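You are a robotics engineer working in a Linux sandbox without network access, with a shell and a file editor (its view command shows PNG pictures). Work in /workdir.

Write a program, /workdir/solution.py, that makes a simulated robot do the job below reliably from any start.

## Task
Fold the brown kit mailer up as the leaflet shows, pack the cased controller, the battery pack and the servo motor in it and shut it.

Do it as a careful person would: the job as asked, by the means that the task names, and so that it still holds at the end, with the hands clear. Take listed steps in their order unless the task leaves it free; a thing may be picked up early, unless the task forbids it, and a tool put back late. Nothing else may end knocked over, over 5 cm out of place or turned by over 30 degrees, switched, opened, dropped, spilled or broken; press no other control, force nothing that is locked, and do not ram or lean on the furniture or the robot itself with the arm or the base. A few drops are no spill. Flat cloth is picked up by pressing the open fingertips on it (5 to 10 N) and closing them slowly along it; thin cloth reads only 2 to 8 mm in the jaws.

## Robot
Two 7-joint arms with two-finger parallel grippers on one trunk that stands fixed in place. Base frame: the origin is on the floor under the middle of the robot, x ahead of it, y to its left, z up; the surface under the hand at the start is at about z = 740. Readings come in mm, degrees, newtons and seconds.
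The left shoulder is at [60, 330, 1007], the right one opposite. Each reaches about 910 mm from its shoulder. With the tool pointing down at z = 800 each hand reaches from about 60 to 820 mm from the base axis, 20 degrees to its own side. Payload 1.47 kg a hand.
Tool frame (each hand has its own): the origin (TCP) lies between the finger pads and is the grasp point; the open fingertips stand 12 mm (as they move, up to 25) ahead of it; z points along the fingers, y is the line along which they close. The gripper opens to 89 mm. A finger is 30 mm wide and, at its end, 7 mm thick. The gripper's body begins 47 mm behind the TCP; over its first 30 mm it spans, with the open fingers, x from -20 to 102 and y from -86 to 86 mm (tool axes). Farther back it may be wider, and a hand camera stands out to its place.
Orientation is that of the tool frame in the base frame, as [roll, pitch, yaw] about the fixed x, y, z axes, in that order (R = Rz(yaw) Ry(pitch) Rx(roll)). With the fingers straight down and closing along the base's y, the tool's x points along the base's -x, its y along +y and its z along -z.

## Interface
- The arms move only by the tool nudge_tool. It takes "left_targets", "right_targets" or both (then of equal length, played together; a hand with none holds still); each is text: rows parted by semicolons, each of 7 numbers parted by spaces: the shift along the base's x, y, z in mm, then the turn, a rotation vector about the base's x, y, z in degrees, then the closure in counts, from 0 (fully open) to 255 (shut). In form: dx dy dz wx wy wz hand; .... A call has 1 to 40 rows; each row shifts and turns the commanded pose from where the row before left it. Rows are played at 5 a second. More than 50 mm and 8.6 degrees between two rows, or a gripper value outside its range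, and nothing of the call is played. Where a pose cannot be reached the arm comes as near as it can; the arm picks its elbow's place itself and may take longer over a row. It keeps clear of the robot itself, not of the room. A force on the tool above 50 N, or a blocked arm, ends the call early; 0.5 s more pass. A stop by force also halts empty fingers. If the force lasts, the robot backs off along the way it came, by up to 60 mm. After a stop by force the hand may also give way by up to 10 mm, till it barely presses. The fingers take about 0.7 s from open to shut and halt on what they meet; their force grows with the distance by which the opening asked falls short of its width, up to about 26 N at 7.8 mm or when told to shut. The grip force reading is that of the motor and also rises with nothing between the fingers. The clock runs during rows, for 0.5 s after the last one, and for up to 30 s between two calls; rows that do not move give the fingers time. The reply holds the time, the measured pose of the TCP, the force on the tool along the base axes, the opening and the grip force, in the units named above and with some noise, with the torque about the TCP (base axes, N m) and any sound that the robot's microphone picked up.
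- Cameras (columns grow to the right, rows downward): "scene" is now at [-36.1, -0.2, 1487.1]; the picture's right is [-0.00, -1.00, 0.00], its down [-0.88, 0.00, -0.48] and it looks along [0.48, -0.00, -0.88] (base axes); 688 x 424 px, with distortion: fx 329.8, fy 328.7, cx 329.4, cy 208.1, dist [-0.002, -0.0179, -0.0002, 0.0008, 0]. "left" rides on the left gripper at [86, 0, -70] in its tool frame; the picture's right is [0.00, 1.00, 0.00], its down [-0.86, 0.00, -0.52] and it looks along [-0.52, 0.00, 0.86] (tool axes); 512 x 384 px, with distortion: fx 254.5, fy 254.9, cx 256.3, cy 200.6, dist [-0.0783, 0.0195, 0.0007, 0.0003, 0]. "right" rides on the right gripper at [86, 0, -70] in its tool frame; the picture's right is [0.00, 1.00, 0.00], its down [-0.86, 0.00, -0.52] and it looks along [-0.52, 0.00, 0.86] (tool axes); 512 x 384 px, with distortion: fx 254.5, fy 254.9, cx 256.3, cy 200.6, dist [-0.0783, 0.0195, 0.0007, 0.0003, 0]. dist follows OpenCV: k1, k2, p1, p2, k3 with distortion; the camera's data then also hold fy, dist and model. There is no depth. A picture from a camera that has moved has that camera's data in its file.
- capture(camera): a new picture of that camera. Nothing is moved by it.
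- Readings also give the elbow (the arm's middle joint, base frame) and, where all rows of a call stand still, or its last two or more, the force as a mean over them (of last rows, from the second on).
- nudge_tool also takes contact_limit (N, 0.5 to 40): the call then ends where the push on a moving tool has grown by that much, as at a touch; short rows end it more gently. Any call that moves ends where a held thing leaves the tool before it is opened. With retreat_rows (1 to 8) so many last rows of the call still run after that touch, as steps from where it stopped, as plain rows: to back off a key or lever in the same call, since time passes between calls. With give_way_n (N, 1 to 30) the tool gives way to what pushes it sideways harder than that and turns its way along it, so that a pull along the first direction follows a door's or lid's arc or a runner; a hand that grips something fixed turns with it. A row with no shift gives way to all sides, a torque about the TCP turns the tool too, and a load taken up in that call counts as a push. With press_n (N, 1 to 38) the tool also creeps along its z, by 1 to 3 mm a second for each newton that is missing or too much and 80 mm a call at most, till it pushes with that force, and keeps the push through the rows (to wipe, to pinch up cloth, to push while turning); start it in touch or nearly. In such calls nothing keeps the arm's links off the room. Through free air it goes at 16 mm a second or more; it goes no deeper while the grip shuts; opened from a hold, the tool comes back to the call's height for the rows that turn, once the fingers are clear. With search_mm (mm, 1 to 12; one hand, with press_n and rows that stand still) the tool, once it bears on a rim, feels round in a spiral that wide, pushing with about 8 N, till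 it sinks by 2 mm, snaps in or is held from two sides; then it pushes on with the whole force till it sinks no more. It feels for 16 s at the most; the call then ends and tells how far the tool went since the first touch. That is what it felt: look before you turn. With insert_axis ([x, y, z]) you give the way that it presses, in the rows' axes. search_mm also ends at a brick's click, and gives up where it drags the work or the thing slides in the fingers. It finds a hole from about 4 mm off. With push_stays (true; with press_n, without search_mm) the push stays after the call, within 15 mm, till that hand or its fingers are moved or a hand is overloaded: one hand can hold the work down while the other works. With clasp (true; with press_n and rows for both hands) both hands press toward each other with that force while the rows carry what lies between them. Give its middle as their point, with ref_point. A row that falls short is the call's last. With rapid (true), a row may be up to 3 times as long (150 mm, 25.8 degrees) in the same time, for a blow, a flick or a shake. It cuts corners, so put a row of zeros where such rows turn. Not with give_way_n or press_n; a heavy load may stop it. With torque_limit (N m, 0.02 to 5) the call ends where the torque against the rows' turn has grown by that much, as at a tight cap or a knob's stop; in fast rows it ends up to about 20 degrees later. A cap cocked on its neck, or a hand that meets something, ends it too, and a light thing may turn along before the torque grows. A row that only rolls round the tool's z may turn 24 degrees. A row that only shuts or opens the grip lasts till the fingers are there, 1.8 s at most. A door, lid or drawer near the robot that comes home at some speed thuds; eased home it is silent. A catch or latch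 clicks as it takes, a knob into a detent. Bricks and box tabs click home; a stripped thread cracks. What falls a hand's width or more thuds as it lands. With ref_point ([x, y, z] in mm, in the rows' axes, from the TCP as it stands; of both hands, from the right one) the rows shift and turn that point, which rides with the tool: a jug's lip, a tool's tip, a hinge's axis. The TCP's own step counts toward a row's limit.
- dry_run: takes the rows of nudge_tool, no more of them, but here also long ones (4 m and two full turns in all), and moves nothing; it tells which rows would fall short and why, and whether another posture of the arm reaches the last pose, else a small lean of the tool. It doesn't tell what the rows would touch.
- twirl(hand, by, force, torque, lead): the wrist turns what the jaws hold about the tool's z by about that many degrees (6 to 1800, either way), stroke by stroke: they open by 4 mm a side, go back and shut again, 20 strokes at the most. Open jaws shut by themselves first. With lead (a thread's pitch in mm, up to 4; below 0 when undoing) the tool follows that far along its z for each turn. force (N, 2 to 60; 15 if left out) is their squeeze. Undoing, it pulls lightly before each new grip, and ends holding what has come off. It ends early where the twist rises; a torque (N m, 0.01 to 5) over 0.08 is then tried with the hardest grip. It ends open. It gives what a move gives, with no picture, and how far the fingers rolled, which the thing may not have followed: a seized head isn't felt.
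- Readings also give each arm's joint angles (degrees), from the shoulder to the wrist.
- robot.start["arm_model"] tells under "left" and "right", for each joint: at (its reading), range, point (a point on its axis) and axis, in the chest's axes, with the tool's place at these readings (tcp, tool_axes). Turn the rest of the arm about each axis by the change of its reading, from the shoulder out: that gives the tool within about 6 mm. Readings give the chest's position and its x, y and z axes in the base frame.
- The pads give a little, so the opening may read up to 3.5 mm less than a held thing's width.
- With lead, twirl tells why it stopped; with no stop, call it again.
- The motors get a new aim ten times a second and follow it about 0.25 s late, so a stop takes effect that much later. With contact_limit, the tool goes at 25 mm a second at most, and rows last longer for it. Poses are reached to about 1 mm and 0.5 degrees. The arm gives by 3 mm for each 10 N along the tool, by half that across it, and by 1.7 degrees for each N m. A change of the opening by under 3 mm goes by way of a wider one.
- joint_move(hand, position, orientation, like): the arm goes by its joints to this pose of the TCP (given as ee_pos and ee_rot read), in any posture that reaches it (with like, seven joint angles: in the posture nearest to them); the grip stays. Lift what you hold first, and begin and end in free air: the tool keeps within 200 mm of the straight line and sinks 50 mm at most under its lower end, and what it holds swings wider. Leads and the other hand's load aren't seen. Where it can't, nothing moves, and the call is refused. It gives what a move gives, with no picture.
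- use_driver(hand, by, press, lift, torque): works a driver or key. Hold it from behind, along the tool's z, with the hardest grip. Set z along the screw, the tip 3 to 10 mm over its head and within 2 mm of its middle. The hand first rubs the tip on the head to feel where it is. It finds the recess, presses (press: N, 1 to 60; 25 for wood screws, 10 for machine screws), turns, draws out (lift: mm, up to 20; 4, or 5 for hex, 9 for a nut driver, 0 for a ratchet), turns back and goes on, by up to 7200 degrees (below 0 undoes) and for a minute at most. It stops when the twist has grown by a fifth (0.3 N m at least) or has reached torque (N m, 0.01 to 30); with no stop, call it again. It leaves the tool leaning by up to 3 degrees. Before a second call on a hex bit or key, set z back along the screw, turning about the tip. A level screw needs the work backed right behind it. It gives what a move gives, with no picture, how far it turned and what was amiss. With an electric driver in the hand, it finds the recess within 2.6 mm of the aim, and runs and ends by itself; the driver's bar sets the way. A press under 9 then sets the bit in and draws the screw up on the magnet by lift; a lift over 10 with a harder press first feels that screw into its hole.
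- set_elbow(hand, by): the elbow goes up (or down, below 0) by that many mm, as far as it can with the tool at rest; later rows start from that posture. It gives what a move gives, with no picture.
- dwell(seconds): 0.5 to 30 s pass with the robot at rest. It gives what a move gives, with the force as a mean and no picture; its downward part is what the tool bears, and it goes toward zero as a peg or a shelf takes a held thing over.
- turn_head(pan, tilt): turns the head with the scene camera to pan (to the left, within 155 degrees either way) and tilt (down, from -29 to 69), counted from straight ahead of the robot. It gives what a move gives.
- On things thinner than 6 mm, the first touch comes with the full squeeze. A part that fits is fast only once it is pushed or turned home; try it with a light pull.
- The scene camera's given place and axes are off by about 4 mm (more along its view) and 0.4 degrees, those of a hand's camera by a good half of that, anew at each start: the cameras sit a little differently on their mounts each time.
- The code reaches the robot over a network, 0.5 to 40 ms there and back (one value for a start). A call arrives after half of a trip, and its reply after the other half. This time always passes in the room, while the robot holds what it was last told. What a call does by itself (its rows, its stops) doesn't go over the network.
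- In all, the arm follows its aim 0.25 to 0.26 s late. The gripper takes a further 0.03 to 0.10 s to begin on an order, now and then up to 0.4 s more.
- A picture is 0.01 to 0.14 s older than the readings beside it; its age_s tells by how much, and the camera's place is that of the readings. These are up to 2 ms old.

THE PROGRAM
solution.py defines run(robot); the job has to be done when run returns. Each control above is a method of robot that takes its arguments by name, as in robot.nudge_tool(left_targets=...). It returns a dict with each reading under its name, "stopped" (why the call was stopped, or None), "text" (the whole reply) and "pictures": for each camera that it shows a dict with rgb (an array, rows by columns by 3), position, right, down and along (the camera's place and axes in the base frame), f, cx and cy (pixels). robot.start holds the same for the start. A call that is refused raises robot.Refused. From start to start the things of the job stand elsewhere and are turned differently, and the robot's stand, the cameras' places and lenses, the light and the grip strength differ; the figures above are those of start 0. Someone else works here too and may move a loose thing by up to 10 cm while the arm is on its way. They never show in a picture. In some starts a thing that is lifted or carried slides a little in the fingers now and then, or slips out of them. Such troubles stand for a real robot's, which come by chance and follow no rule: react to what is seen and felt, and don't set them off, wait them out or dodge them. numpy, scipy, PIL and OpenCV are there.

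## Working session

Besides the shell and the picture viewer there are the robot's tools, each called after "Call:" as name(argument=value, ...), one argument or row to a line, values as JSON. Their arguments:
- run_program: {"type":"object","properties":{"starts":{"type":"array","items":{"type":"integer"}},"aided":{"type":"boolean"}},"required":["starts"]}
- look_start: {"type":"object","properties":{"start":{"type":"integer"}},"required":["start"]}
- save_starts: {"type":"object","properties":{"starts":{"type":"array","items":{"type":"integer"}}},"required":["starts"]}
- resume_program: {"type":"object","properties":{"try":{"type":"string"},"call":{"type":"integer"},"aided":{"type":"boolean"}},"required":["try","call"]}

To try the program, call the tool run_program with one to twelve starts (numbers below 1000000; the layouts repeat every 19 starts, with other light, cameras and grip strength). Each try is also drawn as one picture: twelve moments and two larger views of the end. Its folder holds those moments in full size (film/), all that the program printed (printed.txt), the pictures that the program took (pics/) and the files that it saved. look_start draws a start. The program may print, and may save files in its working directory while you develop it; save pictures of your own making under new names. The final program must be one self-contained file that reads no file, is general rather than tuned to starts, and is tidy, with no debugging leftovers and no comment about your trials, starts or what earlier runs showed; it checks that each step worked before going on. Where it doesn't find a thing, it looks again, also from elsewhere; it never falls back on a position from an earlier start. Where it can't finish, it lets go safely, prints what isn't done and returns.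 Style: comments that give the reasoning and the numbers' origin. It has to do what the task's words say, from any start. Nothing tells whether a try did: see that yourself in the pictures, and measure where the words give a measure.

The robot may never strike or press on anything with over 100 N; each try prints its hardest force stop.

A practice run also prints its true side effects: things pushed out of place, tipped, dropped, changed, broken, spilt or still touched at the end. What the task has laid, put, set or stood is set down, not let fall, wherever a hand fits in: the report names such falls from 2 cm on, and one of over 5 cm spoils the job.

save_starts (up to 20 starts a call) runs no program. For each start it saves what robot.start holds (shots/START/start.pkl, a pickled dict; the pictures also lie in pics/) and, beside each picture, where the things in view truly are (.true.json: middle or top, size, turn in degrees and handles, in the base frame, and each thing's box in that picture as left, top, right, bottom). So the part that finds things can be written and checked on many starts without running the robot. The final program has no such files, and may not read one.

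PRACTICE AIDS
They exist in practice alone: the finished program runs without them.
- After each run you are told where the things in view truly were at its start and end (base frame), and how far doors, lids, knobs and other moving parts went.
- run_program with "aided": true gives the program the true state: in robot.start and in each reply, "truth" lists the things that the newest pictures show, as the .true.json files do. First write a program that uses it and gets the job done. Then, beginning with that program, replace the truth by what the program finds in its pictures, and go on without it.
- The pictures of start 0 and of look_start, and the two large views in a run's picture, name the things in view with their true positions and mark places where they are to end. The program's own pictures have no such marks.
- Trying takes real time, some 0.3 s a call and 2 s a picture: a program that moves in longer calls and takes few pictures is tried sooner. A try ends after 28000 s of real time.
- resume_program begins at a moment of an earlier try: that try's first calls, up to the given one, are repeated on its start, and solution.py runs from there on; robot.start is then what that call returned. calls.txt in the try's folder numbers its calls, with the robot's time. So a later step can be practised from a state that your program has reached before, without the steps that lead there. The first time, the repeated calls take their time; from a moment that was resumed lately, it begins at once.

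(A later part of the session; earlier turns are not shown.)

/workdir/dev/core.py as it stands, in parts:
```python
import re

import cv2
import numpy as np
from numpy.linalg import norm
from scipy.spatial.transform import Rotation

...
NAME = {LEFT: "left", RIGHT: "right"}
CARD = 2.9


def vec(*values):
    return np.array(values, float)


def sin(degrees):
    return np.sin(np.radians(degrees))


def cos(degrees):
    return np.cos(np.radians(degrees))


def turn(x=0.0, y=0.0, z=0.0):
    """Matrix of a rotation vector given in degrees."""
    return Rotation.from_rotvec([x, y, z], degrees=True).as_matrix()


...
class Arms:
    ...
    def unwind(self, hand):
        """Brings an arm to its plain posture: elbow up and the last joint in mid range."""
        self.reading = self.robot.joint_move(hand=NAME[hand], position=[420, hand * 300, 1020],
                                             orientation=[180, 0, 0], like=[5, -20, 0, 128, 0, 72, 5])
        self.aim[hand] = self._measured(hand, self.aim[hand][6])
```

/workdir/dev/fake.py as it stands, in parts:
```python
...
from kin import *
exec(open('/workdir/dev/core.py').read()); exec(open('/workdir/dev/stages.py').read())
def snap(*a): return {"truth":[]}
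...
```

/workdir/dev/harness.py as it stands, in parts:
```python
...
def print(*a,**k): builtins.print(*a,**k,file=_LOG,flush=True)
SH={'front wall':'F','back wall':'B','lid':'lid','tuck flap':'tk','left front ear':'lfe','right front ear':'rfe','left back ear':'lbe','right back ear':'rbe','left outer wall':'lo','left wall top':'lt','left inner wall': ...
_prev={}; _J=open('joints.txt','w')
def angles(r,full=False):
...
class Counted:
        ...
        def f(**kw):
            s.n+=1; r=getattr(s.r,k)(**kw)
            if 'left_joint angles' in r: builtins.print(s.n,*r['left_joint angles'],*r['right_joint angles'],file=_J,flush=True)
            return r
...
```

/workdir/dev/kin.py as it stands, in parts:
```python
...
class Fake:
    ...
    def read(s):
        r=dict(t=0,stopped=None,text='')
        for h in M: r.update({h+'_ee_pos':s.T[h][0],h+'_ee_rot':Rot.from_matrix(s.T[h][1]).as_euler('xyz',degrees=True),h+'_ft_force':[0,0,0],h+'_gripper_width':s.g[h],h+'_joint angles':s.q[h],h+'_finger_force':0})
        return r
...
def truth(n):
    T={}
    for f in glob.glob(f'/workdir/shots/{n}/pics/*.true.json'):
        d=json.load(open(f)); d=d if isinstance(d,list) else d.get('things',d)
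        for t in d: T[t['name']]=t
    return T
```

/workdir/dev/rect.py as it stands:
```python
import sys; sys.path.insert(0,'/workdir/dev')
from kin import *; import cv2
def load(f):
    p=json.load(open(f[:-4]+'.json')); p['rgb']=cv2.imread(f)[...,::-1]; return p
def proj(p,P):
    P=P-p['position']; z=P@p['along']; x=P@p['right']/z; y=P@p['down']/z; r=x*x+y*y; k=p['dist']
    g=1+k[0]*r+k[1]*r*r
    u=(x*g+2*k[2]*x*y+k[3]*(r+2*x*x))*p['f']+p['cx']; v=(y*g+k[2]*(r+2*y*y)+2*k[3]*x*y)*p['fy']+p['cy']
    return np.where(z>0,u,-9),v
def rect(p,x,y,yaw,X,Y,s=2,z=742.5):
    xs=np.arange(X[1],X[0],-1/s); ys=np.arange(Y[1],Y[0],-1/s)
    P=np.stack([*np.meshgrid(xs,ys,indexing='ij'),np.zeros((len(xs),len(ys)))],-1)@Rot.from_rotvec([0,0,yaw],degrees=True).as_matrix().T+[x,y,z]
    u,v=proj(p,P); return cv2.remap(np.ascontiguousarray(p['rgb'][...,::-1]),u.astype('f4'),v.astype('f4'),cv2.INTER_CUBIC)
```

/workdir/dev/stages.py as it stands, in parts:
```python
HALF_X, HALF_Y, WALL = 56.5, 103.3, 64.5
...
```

View /workdir/pics/a.png

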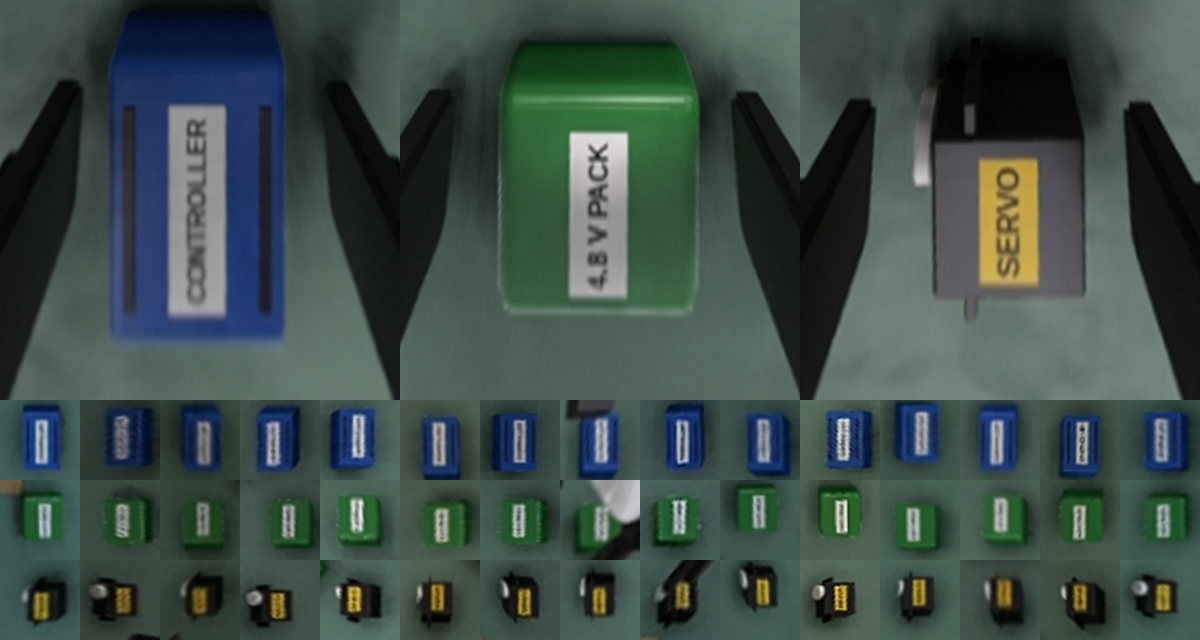

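```bash
cd /workdir; cat > dev/vision.py <<'E'


# ---------------------------------------------------------------- the mailer's shape

def _panels():
    """The blank, measured from pictures of it. X runs from the middle of the base to the lid
    and Y to the left. Each panel is a convex outline with the creases between it and the base;
    a crease is (name, the axis that crosses it, its place on that axis)."""
    def strip(x0, x1, y0, y1):
        return [(x0, y0), (x1, y0), (x1, y1), (x0, y1)]

    front, back = [("front", 0, -HALF_X)], [("back", 0, HALF_X)]
    lid = [("lid", 0, HALF_X + WALL)] + back
    flap = [(230.5, 88), (268, 88), (283, 82), (288.6, 68)]
    panels = [(strip(-HALF_X, HALF_X, -HALF_Y, HALF_Y), []), (strip(-121, -HALF_X, -100, 100), front),
              (strip(HALF_X, 121.5, -100, 100), back), (strip(121.5, 230.5, -92, 92), lid),
              (flap + [(x, -y) for x, y in flap], [("flap", 0, 230.5)] + lid)]
    ear = np.array([(58.5, 100), (118, 100), (118, 128), (104, 152), (58.5, 152)])
    wing = [(226, 92), (205, 147), (172, 147), (145, 132), (128, 110), (123, 92)]
    for side, name in NAME.items():
        outer = [(name + " outer", 1, side * HALF_Y)]
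        top = [(name + " top", 1, side * 168.3)] + outer
        panels += [(np.array(outline) * (1, side), creases) for outline, creases in (
            (ear * (-1, 1), [(name + " front ear", 1, side * 100)] + front),
            (ear, [(name + " back ear", 1, side * 100)] + back),
            (wing, [(name + " wing", 1, side * 92)] + lid),
            (strip(-HALF_X, HALF_X, HALF_Y, 168.3), outer), (strip(-HALF_X, HALF_X, 168.3, 175.2), top),
            (strip(-52, 52, 175.2, 238), [(name + " inner", 1, side * 175.2)] + top))]
    return panels


PANELS = _panels()


def corners(state):
    """The corners of both faces of each panel in the base frame, for a dict of the mailer's
    x, y, yaw and crease angles."""
    solids, axes = [], turn(z=state["yaw"])
    for outline, creases in PANELS:
        p = np.array([(x, y, z) for x, y in outline for z in (-CARD / 2, CARD / 2)])
        for name, axis, place in creases:
            angle = state.get(name, 0) * np.sign(place)
            u, z = p[:, axis] - place, p[:, 2].copy()
            p[:, axis], p[:, 2] = place + u * cos(angle) - z * sin(angle), u * sin(angle) + z * cos(angle)
        solids.append(p @ axes.T + vec(state["x"], state["y"], TABLE + CARD / 2))
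    return solids


# ---------------------------------------------------------------- pictures

class View:
    """One picture with the lens's distortion taken out. `state` holds, under (camera, 0..5),
    how far the camera sits off its given place (mm) and axes (degrees)."""

    def __init__(self, camera, picture):
        self.camera = camera
        self.position = np.array(picture["position"])
        self.axes = np.array([picture["right"], picture["down"], picture["along"]])
        self.focal, self.centre = vec(picture["f"], picture["fy"]), vec(picture["cx"], picture["cy"])
        lens = np.array([[picture["f"], 0, picture["cx"]], [0, picture["fy"], picture["cy"]], [0, 0, 1]])
        self.rgb = cv2.undistort(np.float32(picture["rgb"]), lens, np.array(picture["dist"], float))
        # (R - G) / (R + G) is about +0.1 on card, -0.13 on the green table and 0 on the robot.
        smooth = cv2.GaussianBlur(self.rgb, (0, 0), 0.7)
        redness = (smooth[..., 0] - smooth[..., 1]) / (smooth[..., 0] + smooth[..., 1] + 10)
        self.card, self.table = redness > 0.04, redness < -0.05

    def project(self, points, state):
        error = [state.get((self.camera, i), 0) for i in range(6)]
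        q = (points - self.position) @ self.axes.T @ turn(*error[3:]) + error[:3]
        return q[..., :2] / np.maximum(q[..., 2:], 1) * self.focal + self.centre

    @staticmethod
    def sample(image, pixels):
        return cv2.remap(np.float32(image), np.float32(pixels), None, cv2.INTER_LINEAR)

    def silhouette(self, state):
        mask = np.zeros(self.card.shape, np.uint8)
        for solid in corners(state):
            cv2.fillConvexPoly(mask, cv2.convexHull(np.int32(16 * self.project(solid, state))), 1, shift=4)
        return mask

    def edges(self, state, reach):
        """Seeks the border of card and table within `reach` mm of the expected outline. Gives, for
        each find, the two corners of its edge, the share of the way between them, the edge's normal
        (in mm per pixel) and the pixel."""
        solids, probes, first = corners(state), [], 0
        points = np.vstack(solids)
        pixels = self.project(points, state)
        scale = (points - self.position) @ self.axes[2] / self.focal[0]
        for solid in solids:
            hull = first + cv2.convexHull(np.float32(pixels[first:first + len(solid)]), returnPoints=False)[:, 0]
            first += len(solid)
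            for i, j in zip(hull, np.roll(hull, -1)):
                if min(scale[i], scale[j]) > 0.1 and norm(pixels[j] - pixels[i]) > 3:
                    probes += [(i, j, w) for w in np.linspace(0, 1, int(norm(points[j] - points[i]) / 5) + 1)[1:-1]]
        i, j, w = np.reshape(probes, (-1, 3)).T
        i, j, w = i.astype(int), j.astype(int), w[:, None]
        along = pixels[j] - pixels[i]
        normal, at = along[:, ::-1] * (1, -1) / norm(along, axis=1, keepdims=True), pixels[i] + w * along
        size = (scale[i] + scale[j])[:, None] / 2
        steps = np.arange(-24, 24.1, 0.5)
        lines = at[:, None] + steps[:, None] * normal[:, None]
        red, card, table = (self.sample(image, lines) for image in (self.rgb @ vec(1, -1, 0), self.card, self.table))
        # The border lies where the colour is midway between that 2.5 pixels to either side.
        excess = red[:, 5:-5] - (red[:, :-10] + red[:, 10:]) / 2
        offset = steps[5:-6] + 0.5 * excess[:, :-1] / np.maximum(excess[:, :-1] - excess[:, 1:], 1e-6)
        good = (excess[:, :-1] > 0) & (excess[:, 1:] <= 0) & (card[:, :-11] > 0.9) & (table[:, 10:-1] > 0.9)
        good &= (abs(offset) * size < reach + size) & (self.sample(self.silhouette(state), lines[:, [52, 55]]).sum(1, keepdims=True) < 0.3)
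        best = np.argmax(good * (1000 + red[:, 3:-8] - red[:, 8:-3]), axis=1)
        found = at + np.take_along_axis(offset, best[:, None], 1) * normal
        return [x[good.any(1)] for x in (i, j, w, normal * size, found)]


def fit(views, state, free, reaches=(12, 6, 3)):
    """Adjusts the entries of `state` named in `free` (with the spread expected of each) until the
    mailer's outline lies on the pictures. Gives the new state and the length of outline matched."""
    names, spread = list(free), vec(*free.values())
    prior = values = vec(*[state.get(name, 0) for name in names])

    def misses(values):
        trial = {**state, **dict(zip(names, values))}
        points, parts = np.vstack(corners(trial)), []
        for view, (i, j, w, normal, found) in zip(views, finds):
            pixels = view.project(points, trial)
            parts.append((((1 - w) * pixels[i] + w * pixels[j] - found) * normal).sum(1))
        return np.concatenate(parts)

    for reach in reaches:
        finds = [view.edges(state, reach) for view in views]
        soft = reach / 4
        values = least_squares(lambda v: np.r_[soft * np.arctan(misses(v) / soft) / 2, (v - prior) / spread],
                               values, x_scale=spread, ftol=1e-4).x
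        state = {**state, **dict(zip(names, values))}
    return state, 5 * (abs(misses(values)) < 2).sum()
E
sed -i 's/^CARD = 2.9/CARD, TABLE = 2.9, 740\nHALF_X, HALF_Y, WALL = 56.5, 103.3, 65/; s/^from scipy.spatial/from scipy.optimize import least_squares\nfrom scipy.spatial/' dev/core.py; sed -i '/^HALF_X, HALF_Y, WALL/d' dev/stages.py
cat > dev/vt.py <<'E'
import sys,time; sys.path.insert(0,'/workdir/dev')
from rect import *
exec(open('/workdir/dev/core.py').read()); exec(open('/workdir/dev/vision.py').read())
def view(f): return View(f.split('_')[-1][:-4],load(f))
def draw(v,st,reach=3,k=2,crop=None):
    im=cv2.resize(np.uint8(255*(v.rgb[...,::-1]/255).clip(0,1)**.7),None,fx=k,fy=k,interpolation=cv2.INTER_CUBIC)
    for s in corners(st): cv2.polylines(im,[cv2.convexHull(np.int32(16*((v.project(s,st)+.5)*k-.5)))],True,(255,255,0),1,cv2.LINE_AA,4)
    for p in v.edges(st,reach)[4]: cv2.circle(im,tuple(np.int32(16*((p+.5)*k-.5))),24,(0,0,255),-1,cv2.LINE_AA,4)
    return im
CAM={(c,i):(s if i<3 else s/10) for c,s in (('scene',3),('left',1.8),('right',1.8)) for i in range(6)}
E
python3 - <<'E'
exec(open('/workdir/dev/vt.py').read())
import pickle
for n,tr in ((0,(328,77,np.degrees(np.arctan2(-14,414)))),(2,(444,98,np.degrees(np.arctan2(108,400)))),(11,(482,-14,np.degrees(np.arctan2(-282,304)))),(15,(367.6,-137,np.degrees(np.arctan2(261,322))))):
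    V=[view(f) for f in sorted(glob.glob(f'runs/051_start{n}/pics/*.png')) if '000_' not in f]
    st=dict(x=tr[0]+5,y=tr[1]-4,yaw=tr[2]+1); P=dict(x=20,y=20,yaw=5)
    t=time.time(); s1,l1=fit(V[:1],st,P); s2,l2=fit(V,s1,{**P,**CAM}); t=time.time()-t
    e=lambda s:np.array([s['x'],s['y'],s['yaw']])-tr
    print(n,len(V),e(s1),l1,e(s2).round(2),l2,'%.1fs'%t,*[np.array([s2[c,i] for i in range(6)]) for c in('scene','left','right')])
    if n==2:
        cv2.imwrite('pics/a.png',np.hstack([draw(V[1],s2)[:600,150:900],draw(V[0],s2,k=4)[400:1000,700:1550]]))
E
```

```text
0 5 [-1.4  1.5  0.4] 575 [-0.7 -0.4 -0. ] 4540 0.5s [-0.5  1.6 -7.1 -0.2  0.1  0.2] [-1.8 -1.4 -1.7 -0.1 -0.1  0.1] [-0.5  0.7 -3.4 -0.1  0.2 -0.1]
2 5 [-2.8 -2.6  0. ] 1035 [-0.  -0.4  0.1] 4565 0.5s [ 0.4  2.4 -6.6 -0.  -0.  -0.1] [ 0.7  0.1  0.5 -0.2 -0.1 -0.1] [-1.3  0.8  1.4 -0.1  0.2 -0. ]
11 5 [-9.   0.7 -0.3] 700 [0.1 0.9 0. ] 3290 0.5s [-1.2  1.4  4.2  0.4  0.  -0.3] [ 1.6  1.5  1.  -0.  -0.1 -0. ] [-1.5 -0.2 -2.5 -0.   0.1 -0. ]
15 5 [ 1.9 -6.1 -0.1] 1185 [0.4 0.3 0.2] 3365 0.5s [ 2.3  0.1 -2.2 -0.2 -0.2 -0.2] [ 1.8 -0.3 -1.  -0.1 -0.1 -0. ] [ 0.3  0.7 -3.3  0.   0.   0. ]
```

View /workdir/pics/a.png

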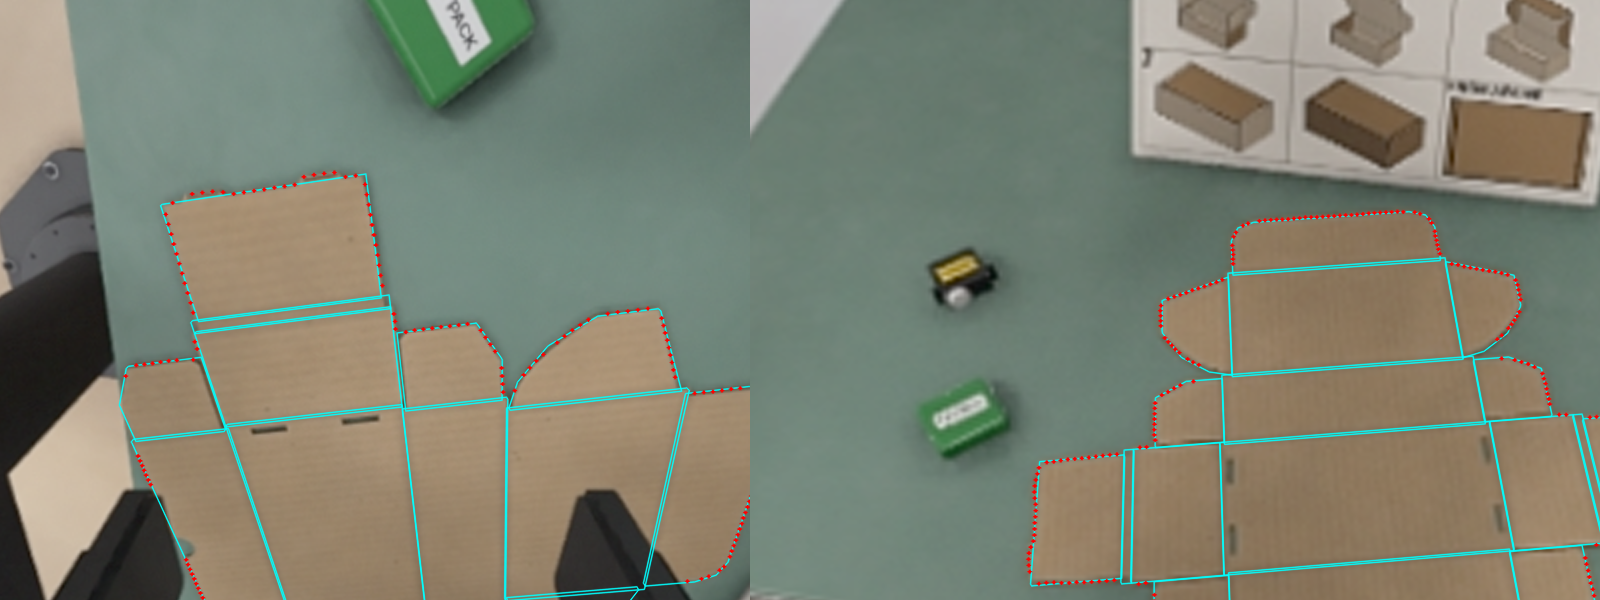

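```bash
cd /workdir
cut -c1-135 runs/028_start7/log.txt | head -26; cut -c1-135 runs/031_start7/log.txt | head -48
```

```text
3 t12 front_wall r(79 -120 220) F(0.0 0.0 1.1) l(-90 161 220) F(-0.9 0.4 -0.6) box(438 65 741 y-11 t0) 
4 t14 hold_down r(82 20 9) F(0.2 1.2 0.3)  
5 t17 hold_down r(82 22 7) F(-3.5 -5.9 21.2) w72.3 box(439 66 742 y-11 t0) 
6 t20 catch_edge l(-95 26 5) F(0.0 0.0 0.1)  
7 t22 catch_edge l(-95 26 2) F(0.0 0.3 1.3)  
8 t24 catch_edge l(-90 26 2) F(-3.9 -0.3 3.2) w61.2  
9 t28 lift_edge l(-84 28 33) F(-9.2 1.8 0.7) w61.6 F=5 B=8 lo=1 box(442 66 750 y-11 t9) 
10 t32 lift_edge l(-63 27 89) F(-7.7 1.9 2.5) w61.6 F=8 B=26 box(448 65 767 y-11 t27) 
11 t36 front_wall l(-63 27 89) F(-8.1 2.2 2.8) w61.6  
12 t39 front_wall l(-129 26 9) F(-0.5 -0.8 -0.1) F=0 B=6 box(442 66 747 y-11 t6) 
13 t41 front_wall l(-129 26 7) F(-7.3 -1.6 0.7) F=-1 
14 t45 lift_edge l(-122 27 42) F(-7.5 -0.3 1.4) F=2 B=17 lo=2 box(445 66 758 y-11 t17) 
15 t49 lift_edge l(-92 27 100) F(-5.1 0.5 2.0) F=6 B=36 box(453 64 775 y-11 t36) 
16 t52 front_wall l(-91 27 100) F(-5.4 0.5 2.3)  
17 t54 trace l(-81 25 97) F(-3.8 -0.8 1.6) B=41 box(456 64 779 y-11 t41) 
18 t55 trace l(-69 25 98) F(-3.4 -0.3 0.9) F=5 B=45 box(459 63 782 y-11 t46) 
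19 t57 trace l(-49 25 92) F(-5.0 1.1 5.5) F=43 B=37 box(454 64 776 y-11 t37) 
20 t60 trace l(-51 25 56) F(-7.8 -1.1 4.4) F=86 B=21 box(446 66 762 y-11 t21) 
21 t62 front_wall l(-30 25 33) F(-11.4 0.5 6.2) F=139 B=7 lfe=-5 rfe=-5 box(443 66 749 y-11 t7) 
22 t70 front_wall l(-25 26 21) F(-13.6 0.1 6.9) F=146 B=-0 lfe=-22 rfe=-22 lo=1 box(444 67 741 y-11 t0) 
23 t76 front_wall l(-91 26 122) F(0.6 0.3 0.0) F=86 B=6 lfe=-7 box(444 67 747 y-11 t6) 
24 t79 let_go r(115 20 84) F(-0.3 -0.3 0.6) B=6 rfe=-7 box(441 65 748 y-11 t6) 
25 snap scene F=86 B=6 lid=0 tk=-0 lfe=-7 rfe=-7 lbe=0 rbe=0 lo=1 lw=0 rw=0 box(441 65 748 y-11 t6)
26 t85 back_wall r(244 -128 60) F(-0.1 0.3 -1.1) l(-10 10 123) F(-0.1 -0.1 0.9)  
27 t87 hold_down l(-9 10 10) F(1.2 0.7 0.1) box(441 65 744 y-11 t3) 
28 t90 hold_down l(-7 8 5) F(-5.6 1.5 16.4) w82.3 box(443 64 741 y-11 t0) 
31 snap scene F=90 B=8 lfe=-7 rfe=-7 lbe=0 rbe=0 lo=0 lt=-0 ro=1 rt=-0 ri=-0 box(345 20 741 y0 t0)
32 t98 back_wall r(241 -107 6) F(-0.3 0.0 0.3) box(345 20 742 y0 t0) 
33 t101 back_wall r(230 -109 7) F(2.4 -0.5 0.3) B=9 box(343 20 741 y0 t0) 
34 t105 lift_edge r(220 -109 41) F(3.8 -0.9 1.1) B=19 lid=2 rw=2 box(342 20 742 y0 t0) 
35 t109 lift_edge r(195 -108 86) F(3.6 -1.2 1.0) F=90 B=34 lid=7 
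36 t110 trace r(169 -109 108) F(3.2 -0.9 1.6) B=44 lid=10 
37 t112 trace r(138 -108 124) F(2.7 -1.1 1.9) F=96 B=52 lid=9 tk=-1 rw=3 box(342 20 747 y0 t5) 
38 t113 trace r(105 -109 134) F(2.3 -2.0 1.4) F=97 B=63 tk=-4 rw=4 box(342 20 748 y0 t7) 
39 t115 trace r(71 -109 137) F(3.3 -2.1 1.4) F=95 B=83 lid=1 tk=-10 rw=7 box(342 20 746 y0 t5) 
40 t116 trace r(34 -109 131) F(0.9 0.3 0.6) B=96 lid=5 tk=-1 rw=4 box(343 20 747 y-1 t5) 
41 t118 trace r(20 -109 129) F(6.5 -2.7 3.4) B=104 lid=-2 tk=-8 rw=14 box(342 20 747 y-1 t6) 
42 t121 back_wall r(263 -108 118) F(0.0 -0.1 -0.7) F=90 B=45 lid=1 tk=1 rw=1 box(344 21 742 y0 t0) 
43 t122 unpinch l(-56 -16 96) F(-0.4 0.3 0.0) F=86 box(344 21 741 y0 t0) 
44 t125 back_wall l(-3 209 108) F(0.5 0.8 0.3) r(265 -37 118) F(-0.1 -0.1 0.4)  
45 t126 hold_down l(-2 210 5) F(0.3 0.1 0.0)  
46 t129 hold_down l(-1 210 3) F(-4.3 0.8 17.8) w82.7 box(344 21 742 y0 t0) 
47 snap scene F=86 B=45 lid=1 tk=1 lfe=-7 lbe=0 lo=-0 lt=-0 li=0 lw=0 rw=1 box(344 21 742 y0 t0)
48 t131 trace r(213 -37 153) F(0.2 0.0 0.2) B=52 
49 t132 trace r(179 -37 178) F(0.1 -0.1 0.1) B=61 lid=2 
50 t134 trace r(124 -29 199) F(0.2 0.0 0.0) B=74 lid=4 
51 t136 trace r(64 -21 206) F(0.7 -0.3 -0.2) B=88 lid=5 
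52 t138 trace r(10 1 197) F(0.7 -0.4 -0.1) B=102 lid=6 
53 t140 trace r(-34 20 164) F(0.7 0.1 0.3) B=117 
54 t142 trace r(-28 22 107) F(0.5 -0.4 0.7) B=128 box(345 21 742 y0 t0) 
55 t143 trace r(-8 21 70) F(0.7 0.5 2.1) B=135 lid=5 
56 t145 trace r(11 22 48) F(1.2 0.5 6.0) B=138 lid=4 lbe=-5 box(345 21 741 y0 t0) 
57 t146 trace r(18 22 40) F(1.7 0.7 7.8) B=140 lid=2 lbe=-8 
58 t154 back_wall r(17 22 39) F(1.3 1.6 6.3) lbe=-10 
59 t156 trace r(-0 22 74) F(0.4 -0.3 0.7) B=131 lbe=-1 box(343 20 742 y0 t0) 
60 t158 trace r(-17 20 127) F(0.1 0.0 0.3) B=121 lid=3 
61 t160 trace r(-27 21 194) F(0.0 -0.1 0.2) B=114 
62 t162 trace r(26 22 211) F(0.1 0.2 -0.1) B=100 
63 t164 trace r(82 22 214) F(0.4 0.0 -0.2) B=86 lid=2 
64 t165 trace r(128 21 203) F(0.1 -0.2 -0.1) B=82 
65 t168 back_wall r(57 -219 249) F(0.8 0.1 0.3)  
66 t170 let_go l(-1 216 96) F(0.1 -0.1 -0.3) box(343 20 741 y0 t0) 
67 snap scene F=85 B=82 lid=1 tk=1 lfe=-7 lbe=-1 lo=0 lt=-0 li=0 lw=0 rw=1 box(343 20 741 y0 t0)
```

```bash
cd /workdir; python3 - <<'E'
s=open('dev/vision.py').read()
old=s[s.index("        # (R - G) / (R + G) is about"):s.index("    def project(")]
new='''        # (R - G) / (R + G) is about +0.1 on card, -0.13 on the green table and 0 on the robot.
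        # It is counted from the table's own value, which takes out the camera's colour cast.
        smooth = cv2.GaussianBlur(self.rgb, (0, 0), 0.7)
        redness = (smooth[..., 0] - smooth[..., 1]) / (smooth[..., 0] + smooth[..., 1] + 10)
        redness -= np.median(np.r_[redness[abs(redness + 0.13) < 0.07], -0.13])
        self.card, self.table = redness > 0.16, abs(redness) < 0.07

'''
s=s.replace(old,new)
s=s.replace('''    def silhouette(self''','''    def plan(self, image, state, middle, half, mm):
        """The image laid on a level square round `middle`: rows run along x, columns along y."""
        steps = np.arange(-half, half + mm / 2, mm)
        grid = np.stack(np.meshgrid(steps, steps, 0, indexing="ij"), -1)[:, :, 0]
        return self.sample(image, self.project(grid + middle, state))

    def silhouette(self''')
s+='''

def blobs(mask):
    """The outlines in a mask as arrays of (row, column), the largest first."""
    outlines = cv2.findContours(np.uint8(mask), cv2.RETR_EXTERNAL, cv2.CHAIN_APPROX_NONE)[0]
    return [np.ascontiguousarray(o[:, 0, ::-1]) for o in sorted(outlines, key=cv2.contourArea, reverse=True)]


def seek_mailer(view, state):
    """Slides and turns the mailer's shape over the whole table till card is inside and table round it."""
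    middle, best = vec(450, 0, TABLE), (-np.inf,)
    seen = view.plan(np.float32(view.card) - view.table, state, middle, 600, 4)
    for yaw in range(-90, 91, 4):
        shape = view.plan(view.silhouette({**state, "yaw": yaw}), state, vec(state["x"], state["y"], TABLE), 340, 4)
        ring = cv2.dilate(shape, np.ones((11, 11))) - shape
        score = cv2.filter2D(seen, -1, shape / (shape.sum() + 1) - ring / (ring.sum() + 1))
        best = max(best, (score.max(), *np.unravel_index(score.argmax(), score.shape), yaw))
    return {**state, "x": middle[0] - 600 + 4 * best[1], "y": middle[1] - 600 + 4 * best[2], "yaw": best[3]}


def crease_angle(view, state, name):
    """The angle of one crease that best explains the picture; the expected one where it cannot tell."""
    seen = np.float32(view.card) - view.table
    return max(range(0, 111, 5),
               key=lambda angle: (seen * view.silhouette({**state, name: angle})).sum() - abs(angle - state[name]))


def table_outline(view, state):
    middle = vec(600, 0, TABLE)
    green = cv2.morphologyEx(view.plan(view.table, state, middle, 900, 3), cv2.MORPH_OPEN, np.ones((7, 7)))
    parts = [part for part in blobs(green > 0.5) if cv2.contourArea(part) > 5000]
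    return np.float32(3 * cv2.convexHull(np.vstack(parts))[:, 0] - 900 + middle[:2])


def find_part(view, state, part, near=(500, 0), within=700):
    """Where a part lies, as (x, y, direction of its long side), or None."""
    mm, middle = (2 if view.camera == "scene" else 0.5), vec(*near[:2], TABLE + part.height)
    red, green, blue = np.moveaxis(view.plan(view.rgb, state, middle, within, mm) + 8, 2, 0)
    colour = {"blue": (blue > 1.35 * green) & (blue > 1.8 * red),
              "green": (green > 1.35 * blue) & (green > 1.45 * red),
              "yellow": (green > 1.75 * blue) & (red > green) & (green > 50)}[part.colour]
    size = int(6 / mm) | 1
    for outline in blobs(cv2.morphologyEx(np.uint8(colour), cv2.MORPH_CLOSE, np.ones((size, size)))):
        hull = cv2.convexHull(outline)
        if not 0.5 < cv2.contourArea(hull) * mm ** 2 / part.coloured_area < 1.9:
            continue
        # Each part bears a long label along its long side: the yellow itself, or a white one.
        inside = cv2.fillConvexPoly(np.zeros(colour.shape, np.uint8), np.ascontiguousarray(hull[..., ::-1]), 1)
        white = cv2.erode(inside, np.ones((size, size))) & (red > 0.8 * green) & (red > 1.8 * np.median(red[inside > 0]))
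        labels = blobs(cv2.morphologyEx(white, cv2.MORPH_CLOSE, np.ones((3, 3))))
        if labels and cv2.contourArea(labels[0]) * mm ** 2 > 250 and part.colour != "yellow":
            hull = labels[0]
        centre, sides, angle = cv2.minAreaRect(hull)
        yield vec(*(middle[:2] - within + mm * vec(*centre)), angle + 90 * (sides[1] > sides[0]))
'''
s=s.replace('''def find_part(view, state, part, near=(500, 0), within=700):
    """Where a part lies, as (x, y, direction of its long side), or None."""''','''def spots_like(view, state, part, near, within):
    """Yields (x, y, direction of the long side) for whatever has the part's colour and size."""''')
open('dev/vision.py','w').write(s)
s=open('dev/core.py').read()
s=s.replace("import re\n","import re\nfrom collections import namedtuple\n")
s=s.replace("\n\n\ndef vec(",'''

Part = namedtuple("Part", "name colour coloured_area length width height")
CONTROLLER = Part("cased controller", "blue", 72 * 46, 72, 46, 18)
BATTERY = Part("battery pack", "green", 56 * 52, 56, 52, 17)
SERVO = Part("servo motor", "yellow", 32 * 15, 54, 43, 20)
PARTS = CONTROLLER, BATTERY, SERVO


def vec(''',1)
open('dev/core.py','w').write(s)
E
cat > dev/vt1.py <<'E'
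exec(open('/workdir/dev/vt.py').read())
for n in range(38):
    T=truth(n); m=T['brown kit mailer']; v=view(f'shots/{n}/pics/000_scene.png'); t=time.time()
    st=seek_mailer(v,dict(x=420,y=0,yaw=0)); st,l=fit([v],st,dict(x=20,y=20,yaw=5,**{})|{k:s for k,s in CAM.items() if k[0]=='scene'})
    tb=table_outline(v,st); o=[]
    for p in PARTS:
        f=[q for q in spots_like(v,st,p,(500,0),700) if cv2.pointPolygonTest(tb,tuple(q[:2]),False)>0]; q=T[p.name]
        o.append(' '.join('%3.0f %3.0f %3.0f'%(*(g[:2]-q['centre'][:2]),(g[2]-q['yaw']+90)%180-90) for g in f) or '    none   ')
    print(n,'%3.0f %3.0f %4.1f'%(st['x']-m['centre'][0],st['y']-m['centre'][1],st['yaw']-m['yaw']-90),l,tb.min(0).astype(int),tb.max(0).astype(int),' | '.join(o))
E
python3 dev/vt1.py
```

```text
0  -8   2  0.3 1325 [ 180 -669] [906 630]  -6   2   1 |  -9   2   0 | -13   1  -2
1  -2  -2 -0.4 1320 [ 231 -723] [960 573]  -3  -3   0 |  -2  -4   0 |   1  -3   2
2  -7  -3  0.0 1310 [ 276 -570] [1002  723]  -9  -3   1 |  -6  -5   2 |  -5  -3   2
3   2   5  0.0 1325 [ 192 -762] [912 531]   4   5   0 |   1   3   0 |   3   1   0
4   5  -2  0.9 1240 [ 243 -717] [972 573]   6   0  -0 |   4  -2   2 |  -0   0   5
5  -8   1 -0.1 1275 [ 279 -567] [1005  729]  -7   3   5 |  -9   1   0 | -10   0   4
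6   1  -6  0.0 1315 [ 240 -777] [966 519]   5  -6  -0 |  -1  -6   0 |   1  -5   3
7   1  -2  0.1 1235 [ 234 -570] [966 726]   0  -1   2 |   2  -3  -1 |  -0  -5   2
8   1   2 -0.5 1355 [ 237 -714] [960 579]   1   3  -0 |   3   1   3 |  -1   0  -4
9  -2  -4 -0.2 1260 [ 186 -723] [906 573]  -3  -3   0 |  -1  -4   0 |   0  -3   0
10  -6   4  0.1 1315 [ 183 -663] [906 630]  -5   5   1 |  -7   4  -1 |  -5   2  -1
11   2   1 -0.1 1310 [ 285 -615] [1014  678]   0   3   1 |     none    |   0   1   5
12  -4   0 -0.1 1300 [ 231 -717] [960 579]  -4   0  -0 |  -2  -0  -0 |  -2   2   0
13   0  -2 -0.5 1250 [ 234 -567] [960 732]  -1  -1  -1 |   1  -2  -3 |   3  -0   3
14   0  -3 -0.4 1270 [ 378 -771] [1110  525]  -1  -1   3 | -23  -3  18 |  -1  -3  -1
15  -3  -5 -0.1 1275 [ 186 -774] [906 516]  -4  -5   0 |  -2  -8   1 |  -3  -9   0
16  -2  -0  0.4 1270 [ 330 -717] [1059  579]  -0  -0   1 |  -3   0   0 |  -1  -0  -5
17  -7  -4  0.6 1250 [ 180 -621] [906 675]  -7  -3   1 |  -8  -4   0 |  -9  -2   0
18  -9   2  0.8 1170 [ 228 -717] [957 579]  -5   3   2 | -10   1   6 | -12   3   1
19  -0   7  0.4 1330 [ 192 -657] [912 633]   2   9   0 |  -2   6   0 |  -4   6   0
20  -6   0 -0.1 1330 [ 231 -714] [957 579]  -5   1  -1 |  -6   0   0 |  -4   1  -2
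21  -4  -9  0.2 1300 [ 282 -579] [1008  714]  -4  -9   1 |  -4 -11  -1 |  -4  -9  -3
22  -6   7  0.2 1325 [ 183 -759] [909 537]  -3   7  -1 |  -8   6   0 |  -6   4   3
23  -3   4  0.6 1245 [ 234 -711] [960 585]  -3   5  -1 |  -2   5  -0 |  -5   6   2
24  -5  -4 -0.8 1330 [ 279 -570] [1005  720]  -7  -3  -1 |  -3  -6   2 |  -7  -9   4
25  -6   4 -0.5 1295 [ 228 -762] [948 531]  -9   5  -1 |  -5   3   0 |  -3   4  -2
26  -6  -3 -0.0 1220 [ 231 -573] [954 723]  -8  -2  -1 |  -5  -4  -1 |  -6  -6  -2
27  -2   5 -0.2 1340 [ 237 -714] [963 579]   0   6   1 |  -3   4  -2 |  -5   2   0
28  -4   1  0.1 1290 [ 189 -717] [909 579]  -3   1   1 |  -5   1   0 |  -5   2   0
29   1   1 -0.3 1340 [ 189 -666] [912 627]  -1   2   1 |   1  -1   1 |   2  -2  -3
30 348 -526 -19.0 0 [ -24 -900] [1500  900]  -1 -11   0 |  -1  -7  -3 |  -5  -4  -2
31  -8   4 -0.0 1255 [ 228 -714] [957 582]  -8   3  -1 |  -5   3  -2 |  -5   6   0
32  -5  -7 -0.6 1270 [ 231 -576] [957 720]  -5  -7  -1 |  -4  -7  -1 |  -1  -5   3
33  -4   3 -0.3 1190 [ 378 -765] [1107  531]  -3   4  -1 |  -5   3  -2 |  -6   5  -1
34   1  -8  0.0 1290 [ 192 -777] [915 516]   1  -6  -0 |   2 -10  -0 |   1 -11  -1
35  -6  -1  0.5 1235 [ 330 -723] [1059  576]  -4  -1   0 |  -9  -1   0 |     none   
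36  -2   4  0.1 1270 [ 183 -612] [912 684]  -4   4  -0 |  -1   3  -1 |  -1   6  -2
37  -2  -4 -0.1 1180 [ 228 -720] [960 573]  -4  -2  -3 |   1  -5  -0 |   0  -3   1
```

```bash
cd /workdir; ls; ls dev
```

```text
dev
pics
runs
shots
solution.py
start0
core.py
core_v1.py
crop.py
e1.py
e2.py
e2_backlift.py
e3.py
e4.py
e5.py
e6.py
e7.py
fake.py
harness.py
kin.py
l.sh
lib0.py
lib1.py
mk.sh
mont.py
rect.py
stages.py
stages_v1.py
top.py
vision.py
vt.py
vt1.py
x.py
y.py
```

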